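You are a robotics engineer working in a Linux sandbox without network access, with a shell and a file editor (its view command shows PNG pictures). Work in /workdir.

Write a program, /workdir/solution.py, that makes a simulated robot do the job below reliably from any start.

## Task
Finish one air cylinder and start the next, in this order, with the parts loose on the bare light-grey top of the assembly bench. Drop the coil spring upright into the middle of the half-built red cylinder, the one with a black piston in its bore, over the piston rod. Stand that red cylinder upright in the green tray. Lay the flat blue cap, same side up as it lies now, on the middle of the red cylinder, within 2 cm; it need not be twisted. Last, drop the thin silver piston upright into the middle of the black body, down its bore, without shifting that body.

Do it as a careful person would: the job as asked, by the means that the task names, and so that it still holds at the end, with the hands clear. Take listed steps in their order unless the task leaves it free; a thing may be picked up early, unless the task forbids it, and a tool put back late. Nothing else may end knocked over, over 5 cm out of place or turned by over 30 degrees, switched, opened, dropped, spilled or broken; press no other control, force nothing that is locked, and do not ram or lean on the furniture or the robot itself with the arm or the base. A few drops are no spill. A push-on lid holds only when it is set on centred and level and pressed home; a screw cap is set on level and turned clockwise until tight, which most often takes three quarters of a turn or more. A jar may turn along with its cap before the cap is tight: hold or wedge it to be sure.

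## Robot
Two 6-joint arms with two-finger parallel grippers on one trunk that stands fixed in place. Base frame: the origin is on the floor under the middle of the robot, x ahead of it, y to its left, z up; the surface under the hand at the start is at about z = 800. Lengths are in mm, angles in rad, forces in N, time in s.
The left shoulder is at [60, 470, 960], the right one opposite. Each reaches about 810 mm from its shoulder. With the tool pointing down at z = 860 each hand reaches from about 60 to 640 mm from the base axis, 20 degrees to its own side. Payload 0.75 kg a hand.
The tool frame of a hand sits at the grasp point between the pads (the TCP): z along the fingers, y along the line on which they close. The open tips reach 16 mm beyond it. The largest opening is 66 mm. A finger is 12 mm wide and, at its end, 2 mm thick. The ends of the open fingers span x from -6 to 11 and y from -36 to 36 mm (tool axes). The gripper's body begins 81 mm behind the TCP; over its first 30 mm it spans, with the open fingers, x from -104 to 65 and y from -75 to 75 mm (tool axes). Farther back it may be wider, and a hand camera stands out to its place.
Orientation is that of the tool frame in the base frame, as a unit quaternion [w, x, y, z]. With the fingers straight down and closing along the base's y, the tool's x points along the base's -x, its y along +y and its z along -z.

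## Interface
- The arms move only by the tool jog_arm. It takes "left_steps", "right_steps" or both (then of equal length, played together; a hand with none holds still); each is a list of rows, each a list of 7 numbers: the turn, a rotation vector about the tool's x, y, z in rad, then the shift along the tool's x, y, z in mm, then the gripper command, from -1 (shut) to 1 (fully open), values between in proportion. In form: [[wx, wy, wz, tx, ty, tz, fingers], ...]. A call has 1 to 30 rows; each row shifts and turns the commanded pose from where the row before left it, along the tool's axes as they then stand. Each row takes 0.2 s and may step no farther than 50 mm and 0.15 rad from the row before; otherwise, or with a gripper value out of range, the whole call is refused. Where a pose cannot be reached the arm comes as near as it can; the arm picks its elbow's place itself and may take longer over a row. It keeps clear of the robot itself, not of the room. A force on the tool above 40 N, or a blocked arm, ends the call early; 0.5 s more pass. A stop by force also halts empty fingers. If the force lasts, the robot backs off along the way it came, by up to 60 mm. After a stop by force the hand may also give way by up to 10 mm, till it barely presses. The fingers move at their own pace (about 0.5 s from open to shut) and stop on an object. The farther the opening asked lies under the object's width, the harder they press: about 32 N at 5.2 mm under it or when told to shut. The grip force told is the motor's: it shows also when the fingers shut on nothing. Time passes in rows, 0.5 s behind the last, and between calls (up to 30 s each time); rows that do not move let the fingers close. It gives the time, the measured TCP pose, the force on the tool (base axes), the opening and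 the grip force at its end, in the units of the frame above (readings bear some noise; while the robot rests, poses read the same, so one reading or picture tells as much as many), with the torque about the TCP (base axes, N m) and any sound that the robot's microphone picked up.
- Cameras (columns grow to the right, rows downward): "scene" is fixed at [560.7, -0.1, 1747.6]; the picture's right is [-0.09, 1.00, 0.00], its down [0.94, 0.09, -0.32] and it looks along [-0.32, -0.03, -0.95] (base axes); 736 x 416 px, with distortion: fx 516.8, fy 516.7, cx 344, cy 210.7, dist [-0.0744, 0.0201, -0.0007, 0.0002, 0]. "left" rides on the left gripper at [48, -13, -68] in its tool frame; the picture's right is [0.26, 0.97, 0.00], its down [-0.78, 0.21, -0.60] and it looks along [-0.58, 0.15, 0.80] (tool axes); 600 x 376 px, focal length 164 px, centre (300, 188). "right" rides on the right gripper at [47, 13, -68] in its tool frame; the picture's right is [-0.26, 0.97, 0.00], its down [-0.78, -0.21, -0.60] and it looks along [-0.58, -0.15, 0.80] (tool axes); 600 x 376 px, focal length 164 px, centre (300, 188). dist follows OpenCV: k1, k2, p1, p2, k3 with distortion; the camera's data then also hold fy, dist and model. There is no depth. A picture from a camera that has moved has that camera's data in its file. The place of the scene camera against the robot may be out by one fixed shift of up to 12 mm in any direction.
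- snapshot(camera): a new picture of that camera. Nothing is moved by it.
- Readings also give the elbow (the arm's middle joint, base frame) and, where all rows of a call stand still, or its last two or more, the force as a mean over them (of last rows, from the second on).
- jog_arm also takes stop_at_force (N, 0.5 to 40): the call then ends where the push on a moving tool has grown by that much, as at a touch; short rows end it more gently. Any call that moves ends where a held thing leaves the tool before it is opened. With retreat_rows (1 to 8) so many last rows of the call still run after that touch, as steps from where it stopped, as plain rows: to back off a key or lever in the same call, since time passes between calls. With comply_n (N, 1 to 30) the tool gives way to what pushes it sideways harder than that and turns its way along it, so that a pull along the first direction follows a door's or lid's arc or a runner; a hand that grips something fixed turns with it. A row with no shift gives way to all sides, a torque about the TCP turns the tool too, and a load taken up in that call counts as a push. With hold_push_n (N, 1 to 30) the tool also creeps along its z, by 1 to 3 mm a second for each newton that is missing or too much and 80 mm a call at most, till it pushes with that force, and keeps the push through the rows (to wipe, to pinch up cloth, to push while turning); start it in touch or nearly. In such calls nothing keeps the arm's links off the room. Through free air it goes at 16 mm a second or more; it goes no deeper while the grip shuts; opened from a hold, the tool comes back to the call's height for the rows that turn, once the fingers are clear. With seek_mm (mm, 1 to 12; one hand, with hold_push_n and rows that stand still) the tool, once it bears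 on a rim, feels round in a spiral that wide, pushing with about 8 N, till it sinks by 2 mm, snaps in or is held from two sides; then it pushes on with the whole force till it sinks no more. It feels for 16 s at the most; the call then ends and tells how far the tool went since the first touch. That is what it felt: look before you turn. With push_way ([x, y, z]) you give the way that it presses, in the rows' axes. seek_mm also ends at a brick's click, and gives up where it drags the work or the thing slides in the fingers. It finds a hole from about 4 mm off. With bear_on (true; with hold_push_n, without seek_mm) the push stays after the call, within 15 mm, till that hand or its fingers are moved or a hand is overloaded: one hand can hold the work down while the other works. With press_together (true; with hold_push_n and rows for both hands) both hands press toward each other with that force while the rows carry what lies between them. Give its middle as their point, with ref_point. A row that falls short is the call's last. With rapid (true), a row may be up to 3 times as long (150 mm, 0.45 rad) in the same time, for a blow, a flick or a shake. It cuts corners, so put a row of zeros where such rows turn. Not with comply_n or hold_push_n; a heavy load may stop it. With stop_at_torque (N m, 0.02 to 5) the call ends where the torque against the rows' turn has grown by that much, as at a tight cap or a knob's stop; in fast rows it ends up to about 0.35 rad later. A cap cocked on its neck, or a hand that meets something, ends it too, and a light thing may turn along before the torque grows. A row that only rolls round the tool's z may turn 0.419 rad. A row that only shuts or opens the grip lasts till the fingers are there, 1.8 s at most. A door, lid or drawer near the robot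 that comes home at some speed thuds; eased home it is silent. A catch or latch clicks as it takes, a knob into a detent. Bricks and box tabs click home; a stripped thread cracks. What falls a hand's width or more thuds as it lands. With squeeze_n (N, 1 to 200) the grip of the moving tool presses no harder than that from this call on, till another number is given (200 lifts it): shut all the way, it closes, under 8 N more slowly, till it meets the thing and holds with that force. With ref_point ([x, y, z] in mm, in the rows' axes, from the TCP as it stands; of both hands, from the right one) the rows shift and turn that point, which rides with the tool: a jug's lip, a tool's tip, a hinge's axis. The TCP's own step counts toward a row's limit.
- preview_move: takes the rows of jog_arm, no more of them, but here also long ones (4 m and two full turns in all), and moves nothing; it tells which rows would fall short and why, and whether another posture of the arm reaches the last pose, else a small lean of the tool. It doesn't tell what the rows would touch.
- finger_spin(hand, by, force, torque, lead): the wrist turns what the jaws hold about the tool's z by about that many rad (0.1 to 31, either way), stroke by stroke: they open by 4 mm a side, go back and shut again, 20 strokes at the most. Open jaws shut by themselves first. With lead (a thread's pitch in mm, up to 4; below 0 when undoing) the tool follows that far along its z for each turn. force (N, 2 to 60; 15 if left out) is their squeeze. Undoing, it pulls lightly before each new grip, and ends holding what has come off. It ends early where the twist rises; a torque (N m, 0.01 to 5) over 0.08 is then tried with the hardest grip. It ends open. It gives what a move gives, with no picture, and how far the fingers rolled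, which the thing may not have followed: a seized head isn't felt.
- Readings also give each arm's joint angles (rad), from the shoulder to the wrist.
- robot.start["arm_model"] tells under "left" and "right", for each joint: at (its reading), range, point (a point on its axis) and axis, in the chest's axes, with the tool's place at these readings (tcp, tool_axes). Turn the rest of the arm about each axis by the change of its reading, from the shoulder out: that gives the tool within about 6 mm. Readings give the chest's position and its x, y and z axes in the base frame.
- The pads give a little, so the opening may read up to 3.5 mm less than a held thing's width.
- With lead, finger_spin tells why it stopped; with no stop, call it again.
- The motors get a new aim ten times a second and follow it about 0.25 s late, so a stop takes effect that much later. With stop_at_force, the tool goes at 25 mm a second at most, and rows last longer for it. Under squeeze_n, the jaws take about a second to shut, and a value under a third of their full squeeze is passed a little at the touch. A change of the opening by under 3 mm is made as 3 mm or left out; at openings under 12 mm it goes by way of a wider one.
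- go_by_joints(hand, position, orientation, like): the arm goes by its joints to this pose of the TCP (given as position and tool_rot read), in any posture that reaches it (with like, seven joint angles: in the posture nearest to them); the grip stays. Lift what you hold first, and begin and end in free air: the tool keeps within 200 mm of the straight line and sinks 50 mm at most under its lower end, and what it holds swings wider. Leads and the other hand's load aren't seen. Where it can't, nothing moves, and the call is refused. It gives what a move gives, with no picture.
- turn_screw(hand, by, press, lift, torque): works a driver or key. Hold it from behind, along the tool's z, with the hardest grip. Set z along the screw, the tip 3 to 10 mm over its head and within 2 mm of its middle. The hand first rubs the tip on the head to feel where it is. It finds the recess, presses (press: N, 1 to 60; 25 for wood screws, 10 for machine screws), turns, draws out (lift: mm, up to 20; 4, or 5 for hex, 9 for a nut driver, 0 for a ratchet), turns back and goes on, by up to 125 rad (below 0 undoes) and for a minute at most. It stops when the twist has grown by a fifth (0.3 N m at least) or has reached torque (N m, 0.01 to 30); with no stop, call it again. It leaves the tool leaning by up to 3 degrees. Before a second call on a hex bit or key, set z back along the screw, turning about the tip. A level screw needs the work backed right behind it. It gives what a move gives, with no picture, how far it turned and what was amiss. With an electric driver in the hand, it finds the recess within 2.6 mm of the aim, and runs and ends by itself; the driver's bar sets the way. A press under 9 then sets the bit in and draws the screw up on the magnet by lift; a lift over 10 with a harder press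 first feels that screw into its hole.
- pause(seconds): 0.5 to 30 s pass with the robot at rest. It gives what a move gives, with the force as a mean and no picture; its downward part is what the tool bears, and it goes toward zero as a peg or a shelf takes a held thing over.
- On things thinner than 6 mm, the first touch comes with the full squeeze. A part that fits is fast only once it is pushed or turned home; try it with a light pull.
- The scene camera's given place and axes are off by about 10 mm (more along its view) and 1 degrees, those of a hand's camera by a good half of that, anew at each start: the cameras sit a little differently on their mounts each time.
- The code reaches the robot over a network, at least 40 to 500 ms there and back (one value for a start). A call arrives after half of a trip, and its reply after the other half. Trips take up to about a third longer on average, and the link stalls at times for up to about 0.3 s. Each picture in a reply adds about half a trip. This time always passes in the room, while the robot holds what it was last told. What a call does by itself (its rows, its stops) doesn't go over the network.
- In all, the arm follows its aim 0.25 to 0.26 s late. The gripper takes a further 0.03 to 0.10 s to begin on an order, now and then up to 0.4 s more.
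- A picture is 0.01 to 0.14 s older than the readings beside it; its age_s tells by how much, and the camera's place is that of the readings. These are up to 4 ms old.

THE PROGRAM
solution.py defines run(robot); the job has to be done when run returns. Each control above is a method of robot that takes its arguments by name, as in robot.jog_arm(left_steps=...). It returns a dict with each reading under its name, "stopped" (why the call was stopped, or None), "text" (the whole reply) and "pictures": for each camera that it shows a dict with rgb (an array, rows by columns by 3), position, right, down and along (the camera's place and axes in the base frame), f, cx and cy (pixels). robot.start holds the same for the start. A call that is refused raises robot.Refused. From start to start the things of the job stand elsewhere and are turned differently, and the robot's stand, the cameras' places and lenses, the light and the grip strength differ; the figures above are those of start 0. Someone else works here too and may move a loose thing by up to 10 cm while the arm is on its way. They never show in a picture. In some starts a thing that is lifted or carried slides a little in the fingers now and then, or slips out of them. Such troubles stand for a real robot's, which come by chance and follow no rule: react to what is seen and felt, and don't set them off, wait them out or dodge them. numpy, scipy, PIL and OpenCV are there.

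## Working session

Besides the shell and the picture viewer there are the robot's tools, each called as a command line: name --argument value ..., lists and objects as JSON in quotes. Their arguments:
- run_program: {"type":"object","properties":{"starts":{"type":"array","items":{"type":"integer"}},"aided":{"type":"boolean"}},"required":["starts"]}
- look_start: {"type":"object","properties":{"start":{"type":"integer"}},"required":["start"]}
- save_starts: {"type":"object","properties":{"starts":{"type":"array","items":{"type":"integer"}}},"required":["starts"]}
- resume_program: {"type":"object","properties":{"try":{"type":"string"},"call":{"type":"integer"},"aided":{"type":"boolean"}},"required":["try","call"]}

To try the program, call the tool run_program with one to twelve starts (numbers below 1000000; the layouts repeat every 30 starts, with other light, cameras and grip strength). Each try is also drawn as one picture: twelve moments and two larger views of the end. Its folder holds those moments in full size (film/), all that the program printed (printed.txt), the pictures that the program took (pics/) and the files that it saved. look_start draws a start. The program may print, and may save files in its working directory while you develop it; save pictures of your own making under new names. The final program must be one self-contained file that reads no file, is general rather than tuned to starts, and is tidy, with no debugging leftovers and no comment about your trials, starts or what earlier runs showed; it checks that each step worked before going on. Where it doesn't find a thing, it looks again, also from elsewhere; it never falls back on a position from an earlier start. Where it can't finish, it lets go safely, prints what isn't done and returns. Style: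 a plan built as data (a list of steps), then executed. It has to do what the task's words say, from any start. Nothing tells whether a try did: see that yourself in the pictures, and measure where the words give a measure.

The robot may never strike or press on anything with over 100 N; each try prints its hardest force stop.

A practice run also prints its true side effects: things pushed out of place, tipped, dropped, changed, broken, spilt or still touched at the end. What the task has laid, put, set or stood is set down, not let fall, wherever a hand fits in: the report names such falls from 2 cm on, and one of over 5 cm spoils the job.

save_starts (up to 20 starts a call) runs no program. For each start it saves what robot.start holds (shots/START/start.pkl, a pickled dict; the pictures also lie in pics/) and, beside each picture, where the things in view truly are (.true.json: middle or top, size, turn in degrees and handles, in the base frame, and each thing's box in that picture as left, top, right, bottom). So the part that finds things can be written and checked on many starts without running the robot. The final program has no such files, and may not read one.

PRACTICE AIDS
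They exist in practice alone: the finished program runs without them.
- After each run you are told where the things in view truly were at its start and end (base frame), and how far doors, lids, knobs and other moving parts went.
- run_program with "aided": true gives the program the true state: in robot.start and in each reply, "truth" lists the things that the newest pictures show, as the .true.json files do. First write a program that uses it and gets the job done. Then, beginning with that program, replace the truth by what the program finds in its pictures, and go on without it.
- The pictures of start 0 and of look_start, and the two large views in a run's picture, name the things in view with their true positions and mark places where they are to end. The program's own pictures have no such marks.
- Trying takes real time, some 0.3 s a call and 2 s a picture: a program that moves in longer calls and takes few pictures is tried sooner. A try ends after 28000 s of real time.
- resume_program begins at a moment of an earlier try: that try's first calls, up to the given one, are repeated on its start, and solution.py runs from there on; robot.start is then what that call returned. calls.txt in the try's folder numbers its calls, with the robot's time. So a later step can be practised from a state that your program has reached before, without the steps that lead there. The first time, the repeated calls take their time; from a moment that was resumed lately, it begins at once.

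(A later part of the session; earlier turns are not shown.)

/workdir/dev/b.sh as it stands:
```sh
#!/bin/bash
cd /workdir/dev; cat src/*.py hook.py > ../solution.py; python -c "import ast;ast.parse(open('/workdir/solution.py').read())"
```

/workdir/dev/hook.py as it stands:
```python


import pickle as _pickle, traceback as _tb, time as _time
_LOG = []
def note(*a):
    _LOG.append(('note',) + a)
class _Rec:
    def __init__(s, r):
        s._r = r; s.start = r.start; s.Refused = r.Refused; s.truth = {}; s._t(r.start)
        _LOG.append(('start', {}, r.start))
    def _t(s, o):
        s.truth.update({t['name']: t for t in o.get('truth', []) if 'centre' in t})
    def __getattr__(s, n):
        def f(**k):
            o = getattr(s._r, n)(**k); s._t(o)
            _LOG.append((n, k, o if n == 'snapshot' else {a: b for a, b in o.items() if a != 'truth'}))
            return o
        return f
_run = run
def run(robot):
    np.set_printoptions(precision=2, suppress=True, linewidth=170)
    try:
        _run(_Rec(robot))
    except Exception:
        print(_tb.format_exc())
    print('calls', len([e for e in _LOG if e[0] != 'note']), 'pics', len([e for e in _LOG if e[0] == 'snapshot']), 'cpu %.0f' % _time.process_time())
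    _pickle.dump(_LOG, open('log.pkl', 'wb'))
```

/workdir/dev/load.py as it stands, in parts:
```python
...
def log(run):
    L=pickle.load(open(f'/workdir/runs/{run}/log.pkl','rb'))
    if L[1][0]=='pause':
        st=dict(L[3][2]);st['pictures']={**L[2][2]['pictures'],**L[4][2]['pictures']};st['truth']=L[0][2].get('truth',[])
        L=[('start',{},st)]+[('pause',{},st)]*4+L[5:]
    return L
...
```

```bash
cd /workdir/dev && cat src/d_small.py src/e_world.py; cat an.py notes.py gaps.py calls.py sn.py load.py data.py
```

```text
# ---------------------------------------------------------------- finding the spring and the piston

SMALL = ("spring", "piston")
ROUND = np.linspace(0, 2 * np.pi, 160)


def slopes(image, blur):
    return np.array(np.gradient(cv2.GaussianBlur(image, (0, 0), blur)))


def draw_small(lens, name, foot, axis):
    """What a small part may look like: its pixels, and layers whose weighted sum gives the picture's slopes there."""
    frame = Rotation.align_vectors([axis], [UP])[0].as_matrix()

    def ring(radius, height, angles=ROUND):
        return lens.pixels(foot + (radius * turn_z(angles)[..., 0] + np.outer(height + 0 * angles, UP)) @ frame.T)

    outer = np.r_[ring(11, 0), ring(10.5 if name == "spring" else 7, PARTS[name].height)]
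    corner = np.floor(outer.min(0)).astype(int) - 4
    size = np.ceil(outer.max(0)).astype(int) + 5 - corner
    scale = lens.f / ((foot - lens.place) @ lens.axes[:, 2])

    def paint(pixels, line=0.0):
        canvas = np.zeros(4 * size[::-1], np.uint8)
        points = np.rint((pixels - corner) * 64 + 24).astype(np.int32)
        if line:
            cv2.polylines(canvas, [points], False, 255, max(round(4 * scale * line), 1), shift=4)
        else:
            cv2.fillConvexPoly(canvas, cv2.convexHull(points), 255, shift=4)
        return cv2.resize(canvas, size.tolist(), interpolation=cv2.INTER_AREA) / 255

    layers, faces, uncovered = [], [], 1.0
    if name == "spring":
        layers = [paint(ring(6.75, 14 * ROUND / ROUND[-1], 6 * ROUND + phase), line=1.1) for phase in (0, 2.1, 4.2)]
    else:
        rod_end, rod_root, head, sole = ring(3.3, 20.5), ring(3.3, 3), ring(7.7, 3), ring(7.7, 0)
        for outline in (rod_end, np.r_[rod_end, rod_root], head, np.r_[head, sole]):
            faces.append(np.clip(paint(outline) + uncovered - 1, 0, 1))
            uncovered = uncovered - faces[-1]
    shadow = cv2.GaussianBlur(paint(ring(8, 0)), (0, 0), 3.5 * scale) * uncovered
    ramps = np.meshgrid(np.linspace(-1, 1, size[0]), np.linspace(-1, 1, size[1]))
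    layers += [face * ramp for face in faces + [shadow] for ramp in (1, *ramps)]
    window = paint(outer) > 0
    return corner + np.argwhere(window)[:, ::-1], np.array([slopes(layer, 0.9)[:, window].ravel() for layer in layers]).T


def fit_small(view, name, foot, hidden, span, axis=UP):
    """Look for a small part within so many pixels of a place: its foot, and the share of the pattern there that it explains."""
    lens, images = view.lens(), slopes(np.log(view.rgb.mean(2) + 0.3), 0.8)
    for span in (span, 2):
        pixels, basis = draw_small(lens, name, foot, axis)
        shifts = np.stack(np.meshgrid(*[np.arange(-span, span + 1)] * 2), -1)
        pixels = shifts.reshape(-1, 1, 2) + pixels
        free = np.tile(1.0 - sample(hidden, pixels, 0, 1), 2)
        values = np.hstack([sample(image, pixels, 0) for image in images]) * free
        count = basis.shape[1]
        gram = (free @ (basis[:, :, None] * basis[:, None]).reshape(len(basis), -1)).reshape(-1, count, count)
        sums = values @ basis
        explained = np.sum(np.linalg.solve(gram + 0.003 * np.eye(count), sums[..., None])[..., 0] * sums, 1)
        scores = (explained / (np.sum(values ** 2, 1) + len(basis) * 0.004 ** 2) * (free.mean(1) > 0.3)).reshape(shifts.shape[:2])
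        row, column = np.array(np.unravel_index(scores[1:-1, 1:-1].argmax(), (2 * span - 1,) * 2)) + 1
        before, at, after = np.array([scores[row, column - 1:column + 2], scores[row - 1:row + 2, column]]).T
        shift = shifts[row, column] + np.clip(0.5 * (before - after) / (before - 2 * at + after - 1e-9), -1, 1)
        middle = foot + axis * PARTS[name].height / 2
        foot = foot + lens.on_level(lens.pixels(middle) + shift, middle[2]) - middle
    return foot, at[0]


def large_things(view):
    """Mask of the fingers and of whatever is coloured, or dark and larger than the small parts."""
    dark = cv2.morphologyEx(view.coloured("black").astype(np.uint8), cv2.MORPH_OPEN, np.ones((19, 19)))
    return grown(view.coloured("red") | view.coloured("cap") | view.coloured("tray") | dark, 4) | view.fingers(3)


def find_small(view):
    """All small things that stand alone on plain, light ground: for each, the fits of both small parts."""
    lens, hidden, grey = view.lens(), large_things(view), view.rgb.mean(2)
    down, across = slopes(np.log(grey + 0.3), 1.0) * (hidden == 0)
    a, b, c = (cv2.GaussianBlur(product, (0, 0), 3.5) for product in (across * across, across * down, down * down))
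    busy = np.sqrt(np.maximum((a + c) / 2 - np.hypot((a - c) / 2, b), 0))
    peaks = np.argwhere((busy == ndimage.maximum_filter(busy, 19)) & (hidden == 0) & (busy > 0.011))[:, ::-1]
    found = []
    for (column, row), place in zip(peaks, lens.on_level(peaks, BENCH + 6)):
        around = lens.pixels(place + 32 * turn_z(ROUND)[..., 0])
        around = around[sample(hidden, around, 0, 1) == 0]
        if length(place - lens.place) > 370 or len(around) < 0.4 * len(ROUND):
            continue
        dim, light = np.percentile(sample(grey, around), [45, 90])
        if dim > 0.8 * light and busy[row, column] > 6 * np.median(sample(busy, around)):
            fits = {name: fit_small(view, name, place - 6 * UP, hidden, 9) for name in SMALL}
            if max(score for _, score in fits.values()) > 0.5:
                found.append(fits)
    return found


def shows_in_bore(view, name, top):
    """Whether the spring's coil or the piston's rod shines, all round, in the dark bore of a body with that top."""
    level, radii, least = (-3.0, np.arange(5.2, 9.6, 0.5), 0.035) if name == "spring" else (1.5, np.arange(0.5, 7.0, 0.5), 0.07)
    shine = sample(view.rgb[..., 1], view.lens().pixels(top + level * UP + radii[:, None, None] * turn_z(ROUND)[..., 0]))
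    rim = sample(view.coloured("red"), view.lens().pixels(top + 11.7 * turn_z(ROUND)[..., 0]), 0)
    note("bore", name, np.percentile(np.ptp(shine, axis=0), [10, 30, 50]) * 255, rim.mean())
    return np.percentile(np.ptp(shine, axis=0), 30) > least and (name == "piston" or rim.mean() > 0.92)


# ---------------------------------------------------------------- what is known of the bench

RIGHT_END = -620.0        # the bench goes on to the right; it is searched this far


class Mark:
    """A thing for as long as it stays put: the middle of its top (of the tray: of its floor)."""

    def __init__(self, name, top, heading=0.0):
        self.name, self.top, self.heading = name, np.array(top, float), heading
        self.ranged = name in DRUMS and top[2] == BENCH + PARTS[name].height      # its size in a picture tells its distance


Sighting = namedtuple("Sighting", "arm joints mark seen")     # seen: the top in the camera's frame


def calibrate(arms, sightings):
    """Adjust the arms' errors and the marks till all sightings of each mark agree."""
    marks = list(dict.fromkeys(s.mark for s in sightings))
    size = len(ERROR_SPREAD) + len(PARTS)
    tops = np.array([mark.top for mark in marks])
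    groups = []
    for arm in arms:
        own = [s for s in sightings if s.arm is arm]
        if own:
            groups.append((arm, np.array([s.joints for s in own]), np.array([s.seen for s in own]), [marks.index(s.mark) for s in own],
                           [list(PARTS).index(s.mark.name) for s in own], np.array([s.mark.ranged for s in own])))

    def unpack(values):
        return values[:size * len(groups)].reshape(-1, size), np.c_[values[size * len(groups):].reshape(-1, 2), np.zeros(len(marks))]

    def misfit(values):
        scaled, moves = unpack(values)
        rows = [scaled.ravel()]
        for own, (arm, joints, seen, index, kind, ranged) in zip(scaled, groups):
            errors, size_errors = own[:-len(PARTS)] * ERROR_SPREAD, own[-len(PARTS):]
            place, axes = arm.camera(joints, errors)
            gap = np.einsum("nij,ni->nj", axes, (tops + moves)[index] - place) - seen
            far = length(seen) / 100
            along = np.sum(gap * unit(seen), 1)
            across = (gap - along[:, None] * unit(seen)) / (np.where(ranged, 0.25, 0.35) * far)[:, None]
            both = np.c_[across, ranged * (along / (0.8 * far ** 2) + size_errors[kind])]
            rows.append((both / (1 + length(both)[:, None] ** 2 / 9) ** 0.3).ravel())
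        return np.concatenate(rows)

    start = [np.r_[group[0].errors / ERROR_SPREAD, np.zeros(len(PARTS))] for group in groups] + [np.zeros(2 * len(marks))]
    scaled, moves = unpack(least_squares(misfit, np.concatenate(start), method="lm", ftol=1e-4).x)
    for own, group in zip(scaled, groups):
        group[0].errors = own[:-len(PARTS)] * ERROR_SPREAD
    for mark, move in zip(marks, moves):
        mark.top += move


class Bench:
    """The bench's outline and the things on it, kept up to date from the pictures."""

    def __init__(self, arms):
        self.arms = arms
        self.near, self.far, self.left = 300.0, 520.0, 200.0      # cautious, until they are measured
        self.marks, self.sightings = {}, []

    def measure_outline(self, views):
        for edge, axis, way in (("near", 0, -1), ("far", 0, 1), ("left", 1, 1)):
            found = [place for view in views if (place := find_bench_edge(view, axis, way)) is not None]
            if found:
                setattr(self, edge, np.median(found))
        note("outline", self.near, self.far, self.left)

    def bears(self, point):
        return self.near + 10 < point[0] < self.far + 20 and RIGHT_END < point[1] < self.left - 15

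    def grid(self, margin, cell):
        xs, ys = np.arange(self.near + margin, self.far - margin, cell), np.arange(RIGHT_END + margin, self.left - margin, cell)
        return np.stack(np.meshgrid(xs, ys, BENCH), -1).reshape(-1, 3)

    def floor_at(self, point):
        tray = self.marks.get("tray")
        return BENCH + TRAY_FLOOR * bool(tray and beyond_tray(point - tray.top, tray.heading) < 0)

    def add_sighting(self, view, mark, top):
        lens = view.lens()
        self.sightings.append(Sighting(view.arm, view.joints, mark, (top - lens.place) @ lens.axes))

    def track(self, view, mark):
        """Where the picture shows a thing's top, if it is still about at its mark."""
        lens, name = view.lens(), mark.name
        far = length(mark.top - lens.place)
        if far > 400 or (mark.top - lens.place) @ lens.axes[:, 2] < 0.4 * far:
            return None
        if name == "tray":
            top, heading, visible, matched = fit_tray([view], mark.top[:2] - 21, mark.top[:2] + 21, mark.heading + np.arange(-3, 4) * 0.04)
            note("seen", name, top - mark.top, visible, matched)
            if visible > 0.3 and matched > 0.8:
                mark.top, mark.heading = top, heading
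                return top
        elif name in SMALL:
            height = PARTS[name].height * UP
            foot, score = fit_small(view, name, mark.top - height, large_things(view), 13)
            spring = score if name == "spring" else fit_small(view, "spring", foot, large_things(view), 3)[1]
            note("seen", name, foot + height - mark.top, score, spring)
            if score > 0.5 and score >= spring:
                self.add_sighting(view, mark, foot + height)
                return foot + height
        else:
            for start in [mark.top] + find_drums(view, name, mark.top[2] - PARTS[name].height):
                top, visible = fit_drum(view, name, start, view.fingers(), 30.0)
                if visible > 0.35 and length(top - mark.top) < 6 + 0.04 * far:
                    note("seen", name, top - mark.top, visible)
                    if visible > 0.75:
                        self.add_sighting(view, mark, top)
                    return top
        return None

    def look(self, arm, wanted=None):
        """Take a picture; view.tops tells where it shows the round parts and the wanted thing."""
        view = View(arm, arm.snapshot())
        tops = {name: self.track(view, mark) for name, mark in self.marks.items() if name in DRUMS or name == wanted}
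        pixels = {name: view.lens().pixels(top) for name, top in tops.items() if top is not None}
        if pixels and self.sightings:
            calibrate(self.arms, self.sightings)
        view.tops = {name: view.lens().on_level(pixel, self.marks[name].top[2]) for name, pixel in pixels.items()}
        note("state", {a.side: (a.errors.copy(), a.mount_error.copy()) for a in self.arms}, {n: m.top.copy() for n, m in self.marks.items()}, view.tops)
        return view

    def candidates(self, view, name):
        """Tops of what may be this part in a picture, each with a vote for or against it."""
        if name in DRUMS:
            return [(top, 100 / length(top - view.lens().place)) for top in find_drums(view, name) if self.bears(top)]
        found = []
        for fits in find_small(view):
            foot, lead = fits[name][0], fits["piston"][1] - fits["spring"][1] - 0.04
            if self.bears(foot) and all(length((foot - mark.top)[:2]) > 26 for mark in self.marks.values() if mark.name in DRUMS):
                found.append((foot + PARTS[name].height * UP, lead if name == "piston" else -lead))
        return found

    def locate(self, name, views):
        """Mark a thing where most of the pictures show it. Tells whether they do."""
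        if name == "tray":
            low, high = np.array([self.near + 20, RIGHT_END]), np.array([self.far + 10, self.left])
            top, heading, visible, matched = fit_tray(views, low, high, np.arange(0, np.pi, 0.05))
            note("locate", name, top, visible, matched)
            if visible > 0.6 and matched > 0.7:
                self.marks[name] = Mark(name, top, heading)
            return name in self.marks
        hits = [(view, top, vote) for view in views for top, vote in self.candidates(view, name)]
        groups = [[hit for hit in hits if length(hit[1] - top) < (45 if name in DRUMS else 15)] for _, top, _ in hits]
        votes = [sum(vote for _, _, vote in group) for group in groups]
        note("locate", name, [(np.round(h[1]), round(v, 2)) for h, v in zip(hits, votes)])
        if max(votes, default=0) <= 0:
            return False
        group = groups[np.argmax(votes)]
        middle = np.median([top for _, top, _ in group], 0)
        self.marks[name] = Mark(name, [middle[0], middle[1], self.floor_at(middle) + PARTS[name].height])
        for view, top in {view: top for view, top, _ in group}.items():
            self.add_sighting(view, self.marks[name], top)
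        calibrate(self.arms, self.sightings)
        return True


from data import *
# an.py parts runs : per look while holding: true part-minus-target (outward, across, z foot-top), tilt | estimate
TG=dict(spring='red',red='tray',cap='red',piston='black')
for run in runs(*sys.argv[2:]):
    V=calibrated(run);L=log(run);k=-1;ld=None;row=[]
    for e in L:
        if e[0]=='snapshot':
            k+=1;v=V[k]
            if ld and v.tag[:-1]==ld[0] and v.tag[-1] in '6789A' and ld[0] in sys.argv[1]:
                n=ld[0];t=TG[n];tip,ax=v.arm.tool(v.joints);R=turn_z(v.arm.bearing(tip))
                base=v.tops.get(t,base) if v.tag[-1]!='6' else v.tops.get(t,v.marks.get(t))
                tr=(v.E[n]-v.E[t]-HEIGHT[t]*UP)@R;es=(tip+ax@ld[1]-base)@R
                row.append('%s %.0f,%.0f,%.0f t%d'%(v.tag[-1],*tr,v.full[n]['tilt'])+('/%.1f,%.1f,%.1f'%tuple(es) if v.tag[-1]!='A' else ' moved %.0f'%length((v.T[t]-T0)[:2])))
                if v.tag[-1]=='6': T0=v.T[t]
                if v.tag[-1]=='A': print(run[9:],n,v.arm.side[0],'%.2f'%ld[3],' | '.join(row));row=[];ld=None
        elif e[:2]==('note','load'): ld=e[2]
from data import *
import re
# notes.py regex runs
for run in runs(*sys.argv[2:]):
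    print(run);n=0
    for e in log(run):
        if e[0]!='note': n+=1
        elif e[1]!='state' and re.search(sys.argv[1],' '.join(str(x) for x in e[1:3] if isinstance(x,str))): print('  ',n,*[('%.2f'%x if isinstance(x,float) else x) for x in e[1:]])
from data import *
# gaps.py run from to
run=sys.argv[1];n=0;out=[]
for e in log(run):
    if e[0]!='note':
        n+=1
        if e[0]=='go_by_joints' and out: print(' '.join(out));out=[]
        if e[0]=='snapshot' and out: out.append('LOOK')
    elif e[1]=='gap' and int(sys.argv[2])<=n<=int(sys.argv[3]): out.append('(%.1f %.1f %.1f)'%tuple(e[2]))
print(' '.join(out))
from data import *
L=[e for e in log(sys.argv[1]) if e[0]!='note'];arms={s:Arm(Fake(L[0][2]),s) for s in('left','right')};t=0
for n,e in enumerate(L):
    if 'left_position' not in e[2]: continue
    for a in arms.values(): a.read(e[2])
    s=e[1].get('hand') or ('left' if 'left_steps' in e[1] else 'right');a=arms[s];odd=e[2].get('stopped') or 'out of reach' in e[2].get('text','') or e[2]['clock']-t>12
    if odd or len(sys.argv)>2 and int(sys.argv[2])<=n<=int(sys.argv[3]): print(n,e[0],s,len(e[1].get(s+'_steps',[])),'dt %.1f'%(e[2]['clock']-t),a.pose,'w',a.width,'F',e[2][s+'_force'],'W %.0f'%length(a.wrist_at(a.pose)),(str(a.joints)+e[2]['text'][:330]) if odd else '')
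    t=e[2]['clock']
from load import *
import re
# sn.py regex cols scale half runs...
pat,cols,sc,h=sys.argv[1],int(sys.argv[2]),float(sys.argv[3]),int(sys.argv[4]);ims=[]
for run in sys.argv[5:]:
    arms,V=views(run)
    for e in log(run):
        if e[:2]==('note','mount'): arms[e[2]].mount_error=e[3]
    for i,v in enumerate(V):
        if re.search(pat,f'{i} {v.tag}'):
            c=Lens(v.picture,*v.arm.mount()).pixels(np.zeros(3)).round()
            im=cv2.resize(cv2.getRectSubPix(v.picture['rgb'][:,:,::-1].copy(),(2*h+1,2*h+1),(c[0],c[1]-h//4)),None,fx=sc,fy=sc,interpolation=cv2.INTER_CUBIC) if h else cv2.resize(v.picture['rgb'][:,:,::-1],None,fx=sc,fy=sc,interpolation=cv2.INTER_AREA)
            cv2.putText(im,f'{run.split("start")[1]}:{i} {v.arm.side[0]} {v.tag}',(3,14),0,0.45,(0,255,255),1);ims.append(im)
cv2.imwrite('a.png',mont(ims[:64],cols))
import glob,pickle,numpy as np,cv2,sys
np.set_printoptions(precision=2,suppress=True,linewidth=190)
def note(*a): pass
for f in sorted(glob.glob('/workdir/dev/src/*.py')): exec(compile(open(f).read(),f,'exec'))
from reach import N
from mont import mont
class Fake:
    def __init__(s,st): s.start=st
    def pause(s,**k): return s.start
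    def snapshot(s,**k): return s.start
import functools
@functools.lru_cache(2)
def log(run):
    L=pickle.load(open(f'/workdir/runs/{run}/log.pkl','rb'))
    if L[1][0]=='pause':
        st=dict(L[3][2]);st['pictures']={**L[2][2]['pictures'],**L[4][2]['pictures']};st['truth']=L[0][2].get('truth',[])
        L=[('start',{},st)]+[('pause',{},st)]*4+L[5:]
    return L
def shot(s): return pickle.load(open(f'/workdir/shots/{s}/start.pkl','rb'))
def views(run):
    L=log(run);st=L[0][2];arms={s:Arm(Fake(st),s) for s in('left','right')};V=[];tag=None;T={}
    for e in L:
        if e[0]=='note':
            if len(e)==2: tag=e[1]
            continue
        T.update({t['name']:t for t in e[2].get('truth',[]) if 'centre' in t})
        if e[0]=='snapshot':
            c=e[1]['camera']
            if c in arms:
                v=View(arms[c],e[2]['pictures'][c]);v.tag=tag;v.T={k:np.array(T[n]['centre']) for k,n in N.items() if n in T};v.full={k:T[n] for k,n in N.items() if n in T};V.append(v)
        elif 'left_position' in e[2]:
            for a in arms.values(): a.read(e[2])
    return arms,V
def fused(a,o):
    s=a.side;q0=np.delete(o[s+'_joint angles'],2);p=np.array(o[s+'_position']);w,x,y,z=o[s+'_tool_rot'];R=Rotation.from_quat([x,y,z,w]).as_matrix()
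    def e(q):
        t,B=a.forward(q);return np.r_[(t-p)/0.07,Rotation.from_matrix(B@R.T).as_rotvec()/0.0008,(q-q0)/0.0005]
    r=e(q0);J=np.array([(e(q0+1e-6*d)-r)/1e-6 for d in np.eye(6)]).T
    return q0-np.linalg.lstsq(J,r,rcond=None)[0]
def moves(run):
    L=log(run);st=L[0][2];arms={s:Arm(Fake(st),s) for s in('left','right')};out=[];tag=None
    for e in L:
        if e[0]=='note':
            if len(e)==2: tag=e[1]
        elif e[0]=='go_by_joints':
            w,x,y,z=e[1]['orientation'];arms[e[1]['hand']].aim=(np.array(e[1]['position']),Rotation.from_quat([x,y,z,w]).as_matrix())
        elif e[0]=='jog_arm':
            for s,a in arms.items():
                if s+'_steps' not in e[1]: continue
                p,R=a.aim;Q=[]
                for r in e[1][s+'_steps']: p=p+R@r[3:6];R=R@Rotation.from_rotvec(r[:3]).as_matrix();Q.append(a.inverse(p,R))
                a.aim=(p,R);out.append(dict(arm=a,tag=tag,Q=np.array(Q),qc=Q[-1],q=fused(a,e[2]),n=len(Q),t=e[2]['clock'],o=e[2]))
    return out
from load import *
import copy
HEIGHT = dict(spring=14, piston=21, red=25, black=22, cap=8, tray=3)
def calibrated(run):
    """views with the arm errors as they were right after each look; v.E[name] = true foot mapped into the program's frame"""
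    arms,V=views(run);L=log(run);S=[e for e in L if e[:2]==('note','state')]
    first=next(i for i,s in enumerate(S) if s[3])
    tops=S[first][3];names=[n for n in tops if n in DRUMS];T0={}
    for v in V[:first]: T0.update(v.T)
    e=np.array([complex(*tops[n][:2]) for n in names]);t=np.array([complex(*T0[n][:2]) for n in names])
    r=np.sum((e-e.mean())*np.conj(t-t.mean()));r/=abs(r)
    for i,v in enumerate(V):
        s=S[max(min(i,len(S)-1),first)];v.arm=copy.copy(v.arm);v.arm.errors,v.arm.mount_error=s[2][v.arm.side];v.marks,v.tops=s[3],s[4]
        v.E={}
        for n in v.T:
            z=e.mean()+r*(complex(*v.T[n][:2])-t.mean());v.E[n]=np.array([z.real,z.imag,v.full[n]['foot_top_z'][0]])
    return V
RUNS=['013_start0','013_start2','013_start5','013_start10','013_start15','013_start18','010_start8']
def runs(*pats): return [p.split('/')[-1] for pat in pats for p in sorted(glob.glob(f'/workdir/runs/{pat}' + ('' if '_' in pat else '_*')),key=lambda p:int(p.split('start')[1]))]
```

```bash
cd /workdir/dev && python calls.py 015_start47 2>&1 | cut -c1-900; ./b.sh; ls ../runs | tail -12; df -h /workdir | tail -1
```

```text
150 jog_arm right 1 dt 2.1 [ 341.28 -267.68  818.04    0.29    0.41] w 47.8 F [1.0, 2.9, 2.0] W 268 [ 0.7   0.07  2.43 -0.46  0.27 -2.36]clock: 188.1
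left_position: [255.3, 423.1, 1076.9]
left_tool_rot: [-0.032, 0.983, 0.15, 0.103]
left_force: [-1.6, 0.0, -1.8]
left_mean force: [-1.23, -0.42, -1.34]
left_moment: [-0.03, -0.12, 0.01]
left_gripper_width: 65.6
left_finger_force: 0.1
left_joint angles: [0.398, -0.628, 0.0, 2.086, -0.164, 1.539, -2.449]
left_elbow: [-
013_start2
013_start5
014_start40
014_start41
014_start42
014_start43
015_start44
015_start45
015_start46
015_start47
015_start48
015_start49
/dev/vda        252G  2.9G   79G   4% /
```

```bash
cd /workdir/dev && python - <<'E'
from data import *
L=[e for e in log('015_start47') if e[0]!='note']
e=L[150];print(e[1]);print(e[2]['text']);print({k:v for k,v in e[2].items() if k not in('text','pictures','truth')}.keys())
E
```

```text
{'right_steps': [[0.0, 0.0, 0.0, 0.0, 0.0, 0.0, 0.4515151515151514]]}
clock: 188.1
left_position: [255.3, 423.1, 1076.9]
left_tool_rot: [-0.032, 0.983, 0.15, 0.103]
left_force: [-1.6, 0.0, -1.8]
left_mean force: [-1.23, -0.42, -1.34]
left_moment: [-0.03, -0.12, 0.01]
left_gripper_width: 65.6
left_finger_force: 0.1
left_joint angles: [0.398, -0.628, 0.0, 2.086, -0.164, 1.539, -2.449]
left_elbow: [-57.8, 520.1, 1237.9]
right_position: [333.2, -270.9, 831.7]
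right_tool_rot: [-0.047, 0.965, 0.162, 0.199]
right_force: [1.0, 2.9, 2.0]
right_mean force: [0.34, 2.73, 1.17]
right_moment: [-0.36, 0.16, -0.04]
right_gripper_width: 47.8
right_finger_force: 0.0
right_joint angles: [0.7, 0.073, 0.0, 2.426, -0.459, 0.274, -2.353]
right_elbow: [121.9, -418.1, 1255.0]
right hand out of reach, approached as far as the arm can: row 1 (row 1: the arm can't take that pose from this posture; short by 0.0 mm and 0.052 rad)
right joints allow a turn about the tool's z of: [5.411, -0.698]
chest position: [-0.3, -0.1, 960.0]
chest axes: [[1.0, 0.0, 0.0], [0.0, 1.0, 0.0], [0.0, 0.0, 1.0]]
dict_keys(['stopped', 'clock', 'left_position', 'left_tool_rot', 'left_force', 'left_mean force', 'left_moment', 'left_gripper_width', 'left_finger_force', 'left_joint angles', 'left_elbow', 'right_position', 'right_tool_rot', 'right_force', 'right_mean force', 'right_moment', 'right_gripper_width', 'right_finger_force', 'right_joint angles', 'right_elbow', 'right hand out of reach, approached as far as the arm can', "right joints allow a turn about the tool's z of", 'chest position', 'chest axes'])
```

run_program --starts '[50,51,52,53,54,55]' --aided true

```text
start 50: the program ran to its end; ended at 831 s after 478 calls; force stops 0; side effects: none; picture: runs/016_start50/film.png
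truly, at the start (base frame, mm): coil spring middle [434.0, 91.0, 807.0], turned -20.0 degrees; half-built cylinder middle [475.0, 8.0, 812.0], turned -90.0 degrees; finished tray top [471.0, -240.0, 803.0], turned 87.0 degrees; dispensed cylinder cap middle [457.0, -56.0, 804.0], turned -155.0 degrees; thin piston middle [424.0, 147.0, 810.0], turned 159.0 degrees; narrow-bore cylinder body middle [563.0, 157.0, 811.0], turned 90.0 degrees; finished tray middle [471.0, -240.0, 807.0], turned 87.0 degrees; wide piston middle [475.0, 8.0, 813.0], turned -105.0 degrees; gauge lever middle [657.0, -222.0, 940.0], turned to -0.0 degrees (shut 0.0, open 55.0)
truly, at the end (base frame, mm): half-built cylinder middle [472.0, -237.0, 816.0], turned -115.0 degrees; finished tray top [472.0, -240.0, 803.0], turned 87.0 degrees; dispensed cylinder cap middle [472.0, -237.0, 830.0], turned -172.0 degrees; thin piston middle [476.0, 169.0, 810.0], turned 153.0 degrees; narrow-bore cylinder body middle [563.0, 157.0, 811.0], turned 90.0 degrees; wide piston middle [472.0, -236.0, 817.0], turned -131.0 degrees; finished tray middle [472.0, -240.0, 807.0], turned 87.0 degrees; gauge lever middle [657.0, -222.0, 940.0], turned to -0.0 degrees (shut 0.0, open 55.0); gauge foot middle [708.0, -257.0, 848.0], slid to -0.0 (shut 0.0, open 58.0); right signal plug middle [707.0, 62.0, 851.0], turned -90.0 degrees
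truly, parts that move: gauge lever turns from 0 (shut) to 55 (open) degrees: -0 at the start, -0 to -0 on the way, -0 at the end; left plug front thumb screw turns from 0 (shut) to 270 (open) degrees: 0 at the start, 0 to 0 on the way, 0 at the end; left plug rear thumb screw turns from 0 (shut) to 270 (open) degrees: 0 at the start, 0 to 0 on the way, 0 at the end; right plug front thumb screw turns from 0 (shut) to 270 (open) degrees: 0 at the start, 0 to 0 on the way, 0 at the end; leak tester guard turns from 0 (shut) to 100 (open) degrees: 0 at the start, 0 to 0 on the way, 0 at the end; gauge foot slides from 0 (shut) to 58 (open) mm: -0 at the start, -0 to -0 on the way, -0 at the end; right plug rear thumb screw turns from 0 (shut) to 270 (open) degrees: 0 at the start, 0 to 0 on the way, 0 at the end; spring shuttle slides from 0 (shut) to 76 (open) mm: 0 at the start, 0 to 0 on the way, 0 at the end
Trying again to drop the thin piston into the black body: the black part is nowhere to be seen.
Trying again to drop the thin piston into the black body: the black part is nowhere to be seen.
Trying again to drop the thin piston into the black body: the black part is nowhere to be seen.
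Trying again to drop the thin piston into the black body: the black part is nowhere to be seen.
Trying again to drop the thin piston into the black body: the black part is nowhere to be seen.
Trying again to drop the thin piston into the black body: the black part is nowhere to be seen.
Trying again to drop the thin piston into the black body: the black part is nowhere to be seen.
Trying again to drop the thin piston into the black body: the black part is nowhere to be seen.
Traceback (most recent call last):
  File "solution.py", line 1109, in run
    _run(_Rec(robot))
    ~~~~^^^^^^^^^^^^^
  File "solution.py", line 1085, in run
    job.carry_out(step)
    ~~~~~~~~~~~~~^^^^^^
  File "solution.py", line 1078, in carry_out
    raise Trouble("too many attempts")
<run_path>.Trouble: too many attempts

calls 479 pics 142 cpu 27

start 51: the program ran to its end; ended at 256 s after 201 calls; force stops 0; side effects: none; picture: runs/016_start51/film.png
truly, at the start (base frame, mm): coil spring middle [493.0, 41.0, 807.0], turned -81.0 degrees; half-built cylinder middle [525.0, -87.0, 812.0], turned -90.0 degrees; finished tray top [526.0, -356.0, 803.0], turned -158.0 degrees; dispensed cylinder cap middle [462.0, -194.0, 804.0], turned -67.0 degrees; thin piston middle [440.0, -17.0, 810.0], turned 139.0 degrees; narrow-bore cylinder body middle [576.0, 22.0, 811.0], turned -163.0 degrees; finished tray middle [526.0, -356.0, 807.0], turned -158.0 degrees; wide piston middle [525.0, -87.0, 813.0], turned -105.0 degrees; gauge lever middle [707.0, -272.0, 940.0], turned to -0.0 degrees (shut 0.0, open 55.0); wide-bore cylinder body middle [747.0, 565.0, 981.0], turned -78.0 degrees; workpiece pallet middle [805.0, 598.0, 954.0], turned -90.0 degrees
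truly, at the end (base frame, mm): coil spring middle [525.0, -357.0, 819.0], turned -125.0 degrees; half-built cylinder middle [525.0, -359.0, 816.0], turned -116.0 degrees; finished tray top [527.0, -356.0, 803.0], turned -158.0 degrees; dispensed cylinder cap middle [525.0, -359.0, 830.0], turned -84.0 degrees; thin piston middle [440.0, -17.0, 810.0], turned 139.0 degrees; narrow-bore cylinder body middle [576.0, 22.0, 811.0], turned -163.0 degrees; wide piston middle [525.0, -358.0, 817.0], turned -131.0 degrees; finished tray middle [527.0, -356.0, 807.0], turned -158.0 degrees; gauge lever middle [707.0, -272.0, 940.0], turned to -0.0 degrees (shut 0.0, open 55.0); gauge foot middle [758.0, -307.0, 848.0], slid to -0.0 (shut 0.0, open 58.0); leak tester guard middle [766.0, -430.0, 867.0], turned to 0.0 degrees (shut 0.0, open 100.0); parts scale middle [653.0, -710.0, 809.0], turned -90.0 degrees; cleaning brush middle [825.0, -580.0, 817.0], turned -90.0 degrees; cap feed key middle [905.0, -390.0, 865.0], slid to -0.0 (shut 0.0, open 3.0); spring feed key middle [905.0, -428.0, 865.0], slid to -0.0 (shut 0.0, open 3.0); reset key middle [905.0, -466.0, 865.0], slid to -0.0 (shut 0.0, open 3.0)
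truly, parts that move: gauge lever turns from 0 (shut) to 55 (open) degrees: -0 at the start, -0 to -0 on the way, -0 at the end; right plug front thumb screw turns from 0 (shut) to 270 (open) degrees: 0 at the start, 0 to 0 on the way, 0 at the end; gauge foot slides from 0 (shut) to 58 (open) mm: -0 at the start, -0 to -0 on the way, -0 at the end; leak tester guard turns from 0 (shut) to 100 (open) degrees: 0 at the start, 0 to 0 on the way, 0 at the end; cap feed key slides from 0 (shut) to 3 (open) mm: -0 at the start, -0 to -0 on the way, -0 at the end; spring feed key slides from 0 (shut) to 3 (open) mm: -0 at the start, -0 to -0 on the way, -0 at the end; parts scale tare button slides from 0 (shut) to 2 (open) mm: -0 at the start, -0 to -0 on the way, -0 at the end; spring shuttle slides from 0 (shut) to 76 (open) mm: 0 at the start, 0 to 0 on the way, 0 at the end
Trying again to drop the thin piston into the black body: no hand gets at the piston part.
Trying again to drop the thin piston into the black body: no hand gets at the piston part.
Trying again to drop the thin piston into the black body: no hand gets at the piston part.
Trying again to drop the thin piston into the black body: no hand gets at the piston part.
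Trying again to drop the thin piston into the black body: no hand gets at the piston part.
Trying again to drop the thin piston into the black body: no hand gets at the piston part.
Trying again to drop the thin piston into the black body: no hand gets at the piston part.
Trying again to drop the thin piston into the black body: no hand gets at the piston part.
Traceback (most recent call last):
  File "solution.py", line 1109, in run
    _run(_Rec(robot))
    ~~~~^^^^^^^^^^^^^
  File "solution.py", line 1085, in run
    job.carry_out(step)
    ~~~~~~~~~~~~~^^^^^^
  File "solution.py", line 1078, in carry_out
    raise Trouble("too many attempts")
<run_path>.Trouble: too many attempts

calls 202 pics 42 cpu 16

start 52: the program ran to its end; ended at 350 s after 283 calls; force stops 0; side effects: none; picture: runs/016_start52/film.png
truly, at the start (base frame, mm): coil spring middle [499.0, 101.0, 807.0], turned 138.0 degrees; half-built cylinder middle [421.0, -23.0, 812.0], turned -90.0 degrees; finished tray top [438.0, -293.0, 803.0], turned 94.0 degrees; dispensed cylinder cap middle [272.0, -148.0, 804.0], turned -145.0 degrees; thin piston middle [268.0, 51.0, 810.0], turned 100.0 degrees; narrow-bore cylinder body middle [385.0, 291.0, 811.0], turned -15.0 degrees; wide piston middle [421.0, -23.0, 813.0], turned -105.0 degrees; finished tray middle [438.0, -293.0, 807.0], turned 94.0 degrees; gauge lever middle [657.0, -323.0, 940.0], turned to -0.0 degrees (shut 0.0, open 55.0); right plug front thumb screw middle [684.0, -38.0, 860.0], turned to 0.0 degrees (shut 0.0, open 270.0); left plug front thumb screw middle [684.0, 317.0, 860.0], turned to 0.0 degrees (shut 0.0, open 270.0)
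truly, at the end (base frame, mm): half-built cylinder middle [442.0, -291.0, 816.0], turned -116.0 degrees; finished tray top [438.0, -293.0, 803.0], turned 94.0 degrees; dispensed cylinder cap middle [442.0, -291.0, 830.0], turned -138.0 degrees; thin piston middle [387.0, 290.0, 813.0], turned 146.0 degrees; narrow-bore cylinder body middle [387.0, 290.0, 811.0], turned -15.0 degrees; finished tray middle [438.0, -293.0, 807.0], turned 94.0 degrees; gauge lever middle [657.0, -323.0, 940.0], turned to -0.0 degrees (shut 0.0, open 55.0)
truly, parts that move: gauge lever turns from 0 (shut) to 55 (open) degrees: -0 at the start, -0 to -0 on the way, -0 at the end; right plug front thumb screw turns from 0 (shut) to 270 (open) degrees: 0 at the start, 0 to 0 on the way, 0 at the end; left plug front thumb screw turns from 0 (shut) to 270 (open) degrees: 0 at the start, 0 to 0 on the way, 0 at the end; right plug rear thumb screw turns from 0 (shut) to 270 (open) degrees: 0 at the start, 0 to 0 on the way, 0 at the end; left plug rear thumb screw turns from 0 (shut) to 270 (open) degrees: 0 at the start, 0 to 0 on the way, 0 at the end; gauge foot slides from 0 (shut) to 58 (open) mm: -0 at the start, -0 to -0 on the way, -0 at the end
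calls 284 pics 54 cpu 17

start 53: the program ran to its end; ended at 463 s after 352 calls; force stops 0; side effects: none; picture: runs/016_start53/film.png
truly, at the start (base frame, mm): half-built cylinder middle [475.0, -98.0, 812.0], turned -90.0 degrees; finished tray top [511.0, -378.0, 803.0], turned 176.0 degrees; dispensed cylinder cap middle [315.0, -193.0, 804.0], turned 44.0 degrees; thin piston middle [248.0, 12.0, 810.0], turned -39.0 degrees; narrow-bore cylinder body middle [501.0, 126.0, 811.0], turned 72.0 degrees; wide piston middle [475.0, -98.0, 813.0], turned -105.0 degrees; finished tray middle [511.0, -378.0, 807.0], turned 176.0 degrees; gauge lever middle [657.0, -323.0, 940.0], turned to -0.0 degrees (shut 0.0, open 55.0); right signal plug middle [707.0, -38.0, 851.0], turned -90.0 degrees; gauge zero key middle [710.0, -367.0, 961.0], slid to -0.0 (shut 0.0, open 3.0); right signal cable middle [741.0, -11.0, 862.0]; gauge foot middle [708.0, -357.0, 848.0], slid to -0.0 (shut 0.0, open 58.0)
truly, at the end (base frame, mm): half-built cylinder middle [509.0, -374.0, 816.0], turned -119.0 degrees; finished tray top [511.0, -378.0, 803.0], turned 176.0 degrees; dispensed cylinder cap middle [509.0, -374.0, 830.0], turned 8.0 degrees; thin piston middle [506.0, 135.0, 813.0], turned -12.0 degrees; narrow-bore cylinder body middle [506.0, 135.0, 811.0], turned 48.0 degrees; finished tray middle [511.0, -378.0, 807.0], turned 176.0 degrees; gauge lever middle [657.0, -323.0, 940.0], turned to -0.0 degrees (shut 0.0, open 55.0)
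truly, parts that move: gauge lever turns from 0 (shut) to 55 (open) degrees: -0 at the start, -0 to -0 on the way, -0 at the end; gauge zero key slides from 0 (shut) to 3 (open) mm: -0 at the start, -0 to -0 on the way, -0 at the end; gauge foot slides from 0 (shut) to 58 (open) mm: -0 at the start, -0 to -0 on the way, -0 at the end; right plug front thumb screw turns from 0 (shut) to 270 (open) degrees: 0 at the start, 0 to 0 on the way, 0 at the end; right plug rear thumb screw turns from 0 (shut) to 270 (open) degrees: 0 at the start, 0 to 0 on the way, 0 at the end; leak tester guard turns from 0 (shut) to 100 (open) degrees: 0 at the start, 0 to 0 on the way, 0 at the end; test key slides from 0 (shut) to 3 (open) mm: -0 at the start, -0 to -0 on the way, -0 at the end; spring shuttle slides from 0 (shut) to 76 (open) mm: 0 at the start, 0 to 0 on the way, 0 at the end
Trying again to drop the thin piston into the black body: the piston part is not in the fingers.
Trying again to drop the thin piston into the black body: the piston part was not at its place.
calls 353 pics 71 cpu 23

start 54: the program ran to its end; ended at 323 s after 297 calls; force stops 0; side effects: none; picture: runs/016_start54/film.png
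truly, at the start (base frame, mm): coil spring middle [550.0, 23.0, 807.0], turned -56.0 degrees; half-built cylinder middle [386.0, -23.0, 812.0], turned -90.0 degrees; finished tray top [483.0, -295.0, 803.0], turned 30.0 degrees; dispensed cylinder cap middle [324.0, -229.0, 804.0], turned 121.0 degrees; thin piston middle [319.0, 62.0, 810.0], turned 2.0 degrees; narrow-bore cylinder body middle [424.0, 103.0, 811.0], turned -44.0 degrees; finished tray middle [483.0, -295.0, 807.0], turned 30.0 degrees; wide piston middle [386.0, -23.0, 813.0], turned -105.0 degrees; gauge lever middle [707.0, -323.0, 940.0], turned to -0.0 degrees (shut 0.0, open 55.0); wide-bore cylinder body middle [748.0, 515.0, 981.0], turned -78.0 degrees
truly, at the end (base frame, mm): half-built cylinder middle [488.0, -296.0, 816.0], turned -106.0 degrees; finished tray top [483.0, -295.0, 803.0], turned 30.0 degrees; dispensed cylinder cap middle [489.0, -298.0, 833.0], turned 100.0 degrees; thin piston middle [425.0, 102.0, 813.0], turned 40.0 degrees; narrow-bore cylinder body middle [426.0, 101.0, 811.0], turned -45.0 degrees; finished tray middle [483.0, -295.0, 807.0], turned 30.0 degrees
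truly, parts that move: gauge lever turns from 0 (shut) to 55 (open) degrees: -0 at the start, -0 to -0 on the way, -0 at the end; right plug front thumb screw turns from 0 (shut) to 270 (open) degrees: 0 at the start, 0 to 0 on the way, 0 at the end; right plug rear thumb screw turns from 0 (shut) to 270 (open) degrees: 0 at the start, 0 to 0 on the way, 0 at the end; gauge foot slides from 0 (shut) to 58 (open) mm: -0 at the start, -0 to -0 on the way, -0 at the end; leak tester guard turns from 0 (shut) to 100 (open) degrees: 0 at the start, 0 to 0 on the way, 0 at the end; spring shuttle slides from 0 (shut) to 76 (open) mm: 0 at the start, 0 to 0 on the way, 0 at the end; cap feed key slides from 0 (shut) to 3 (open) mm: -0 at the start, -0 to -0 on the way, -0 at the end
calls 298 pics 54 cpu 17

start 55: the program ran to its end; ended at 310 s after 274 calls; force stops 0; side effects: none; picture: runs/016_start55/film.png
truly, at the start (base frame, mm): half-built cylinder middle [475.0, -187.0, 812.0], turned -90.0 degrees; finished tray top [485.0, -433.0, 803.0], turned -76.0 degrees; dispensed cylinder cap middle [304.0, -372.0, 804.0], turned -68.0 degrees; thin piston middle [382.0, 44.0, 810.0], turned -174.0 degrees; narrow-bore cylinder body middle [442.0, -84.0, 811.0], turned 46.0 degrees; finished tray middle [485.0, -433.0, 807.0], turned -76.0 degrees; wide-bore cylinder body middle [697.0, 465.0, 981.0], turned -78.0 degrees; gauge lever middle [657.0, -372.0, 940.0], turned to -0.0 degrees (shut 0.0, open 55.0); workpiece pallet middle [755.0, 498.0, 954.0], turned -90.0 degrees; gauge zero key middle [710.0, -417.0, 961.0], slid to -0.0 (shut 0.0, open 3.0); wide piston middle [475.0, -187.0, 813.0], turned -105.0 degrees; leak tester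 guard middle [716.0, -530.0, 867.0], turned to 0.0 degrees (shut 0.0, open 100.0); gauge foot middle [708.0, -407.0, 848.0], slid to -0.0 (shut 0.0, open 58.0); test key middle [706.0, -590.0, 845.0], slid to -0.0 (shut 0.0, open 3.0); left plug front thumb screw middle [684.0, 267.0, 860.0], turned to 0.0 degrees (shut 0.0, open 270.0)
truly, at the end (base frame, mm): coil spring middle [489.0, -428.0, 819.0], turned -120.0 degrees; half-built cylinder middle [489.0, -429.0, 816.0], turned -119.0 degrees; finished tray top [486.0, -433.0, 803.0], turned -76.0 degrees; dispensed cylinder cap middle [489.0, -429.0, 830.0], turned -81.0 degrees; thin piston middle [443.0, -83.0, 813.0], turned -180.0 degrees; narrow-bore cylinder body middle [443.0, -82.0, 811.0], turned 47.0 degrees; wide piston middle [489.0, -429.0, 817.0], turned -134.0 degrees; finished tray middle [486.0, -433.0, 807.0], turned -76.0 degrees; gauge lever middle [657.0, -372.0, 940.0], turned to -0.0 degrees (shut 0.0, open 55.0)
truly, parts that move: gauge lever turns from 0 (shut) to 55 (open) degrees: -0 at the start, -0 to -0 on the way, -0 at the end; gauge zero key slides from 0 (shut) to 3 (open) mm: -0 at the start, -0 to -0 on the way, -0 at the end; leak tester guard turns from 0 (shut) to 100 (open) degrees: 0 at the start, 0 to 0 on the way, 0 at the end; gauge foot slides from 0 (shut) to 58 (open) mm: -0 at the start, -0 to -0 on the way, -0 at the end; test key slides from 0 (shut) to 3 (open) mm: -0 at the start, -0 to -0 on the way, -0 at the end; left plug front thumb screw turns from 0 (shut) to 270 (open) degrees: 0 at the start, 0 to 0 on the way, 0 at the end; right plug front thumb screw turns from 0 (shut) to 270 (open) degrees: 0 at the start, 0 to 0 on the way, 0 at the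 end; right plug rear thumb screw turns from 0 (shut) to 270 (open) degrees: 0 at the start, 0 to 0 on the way, 0 at the end
Trying again to drop the coil spring into the red cylinder: the spring part was not at its place.
calls 275 pics 55 cpu 23
```

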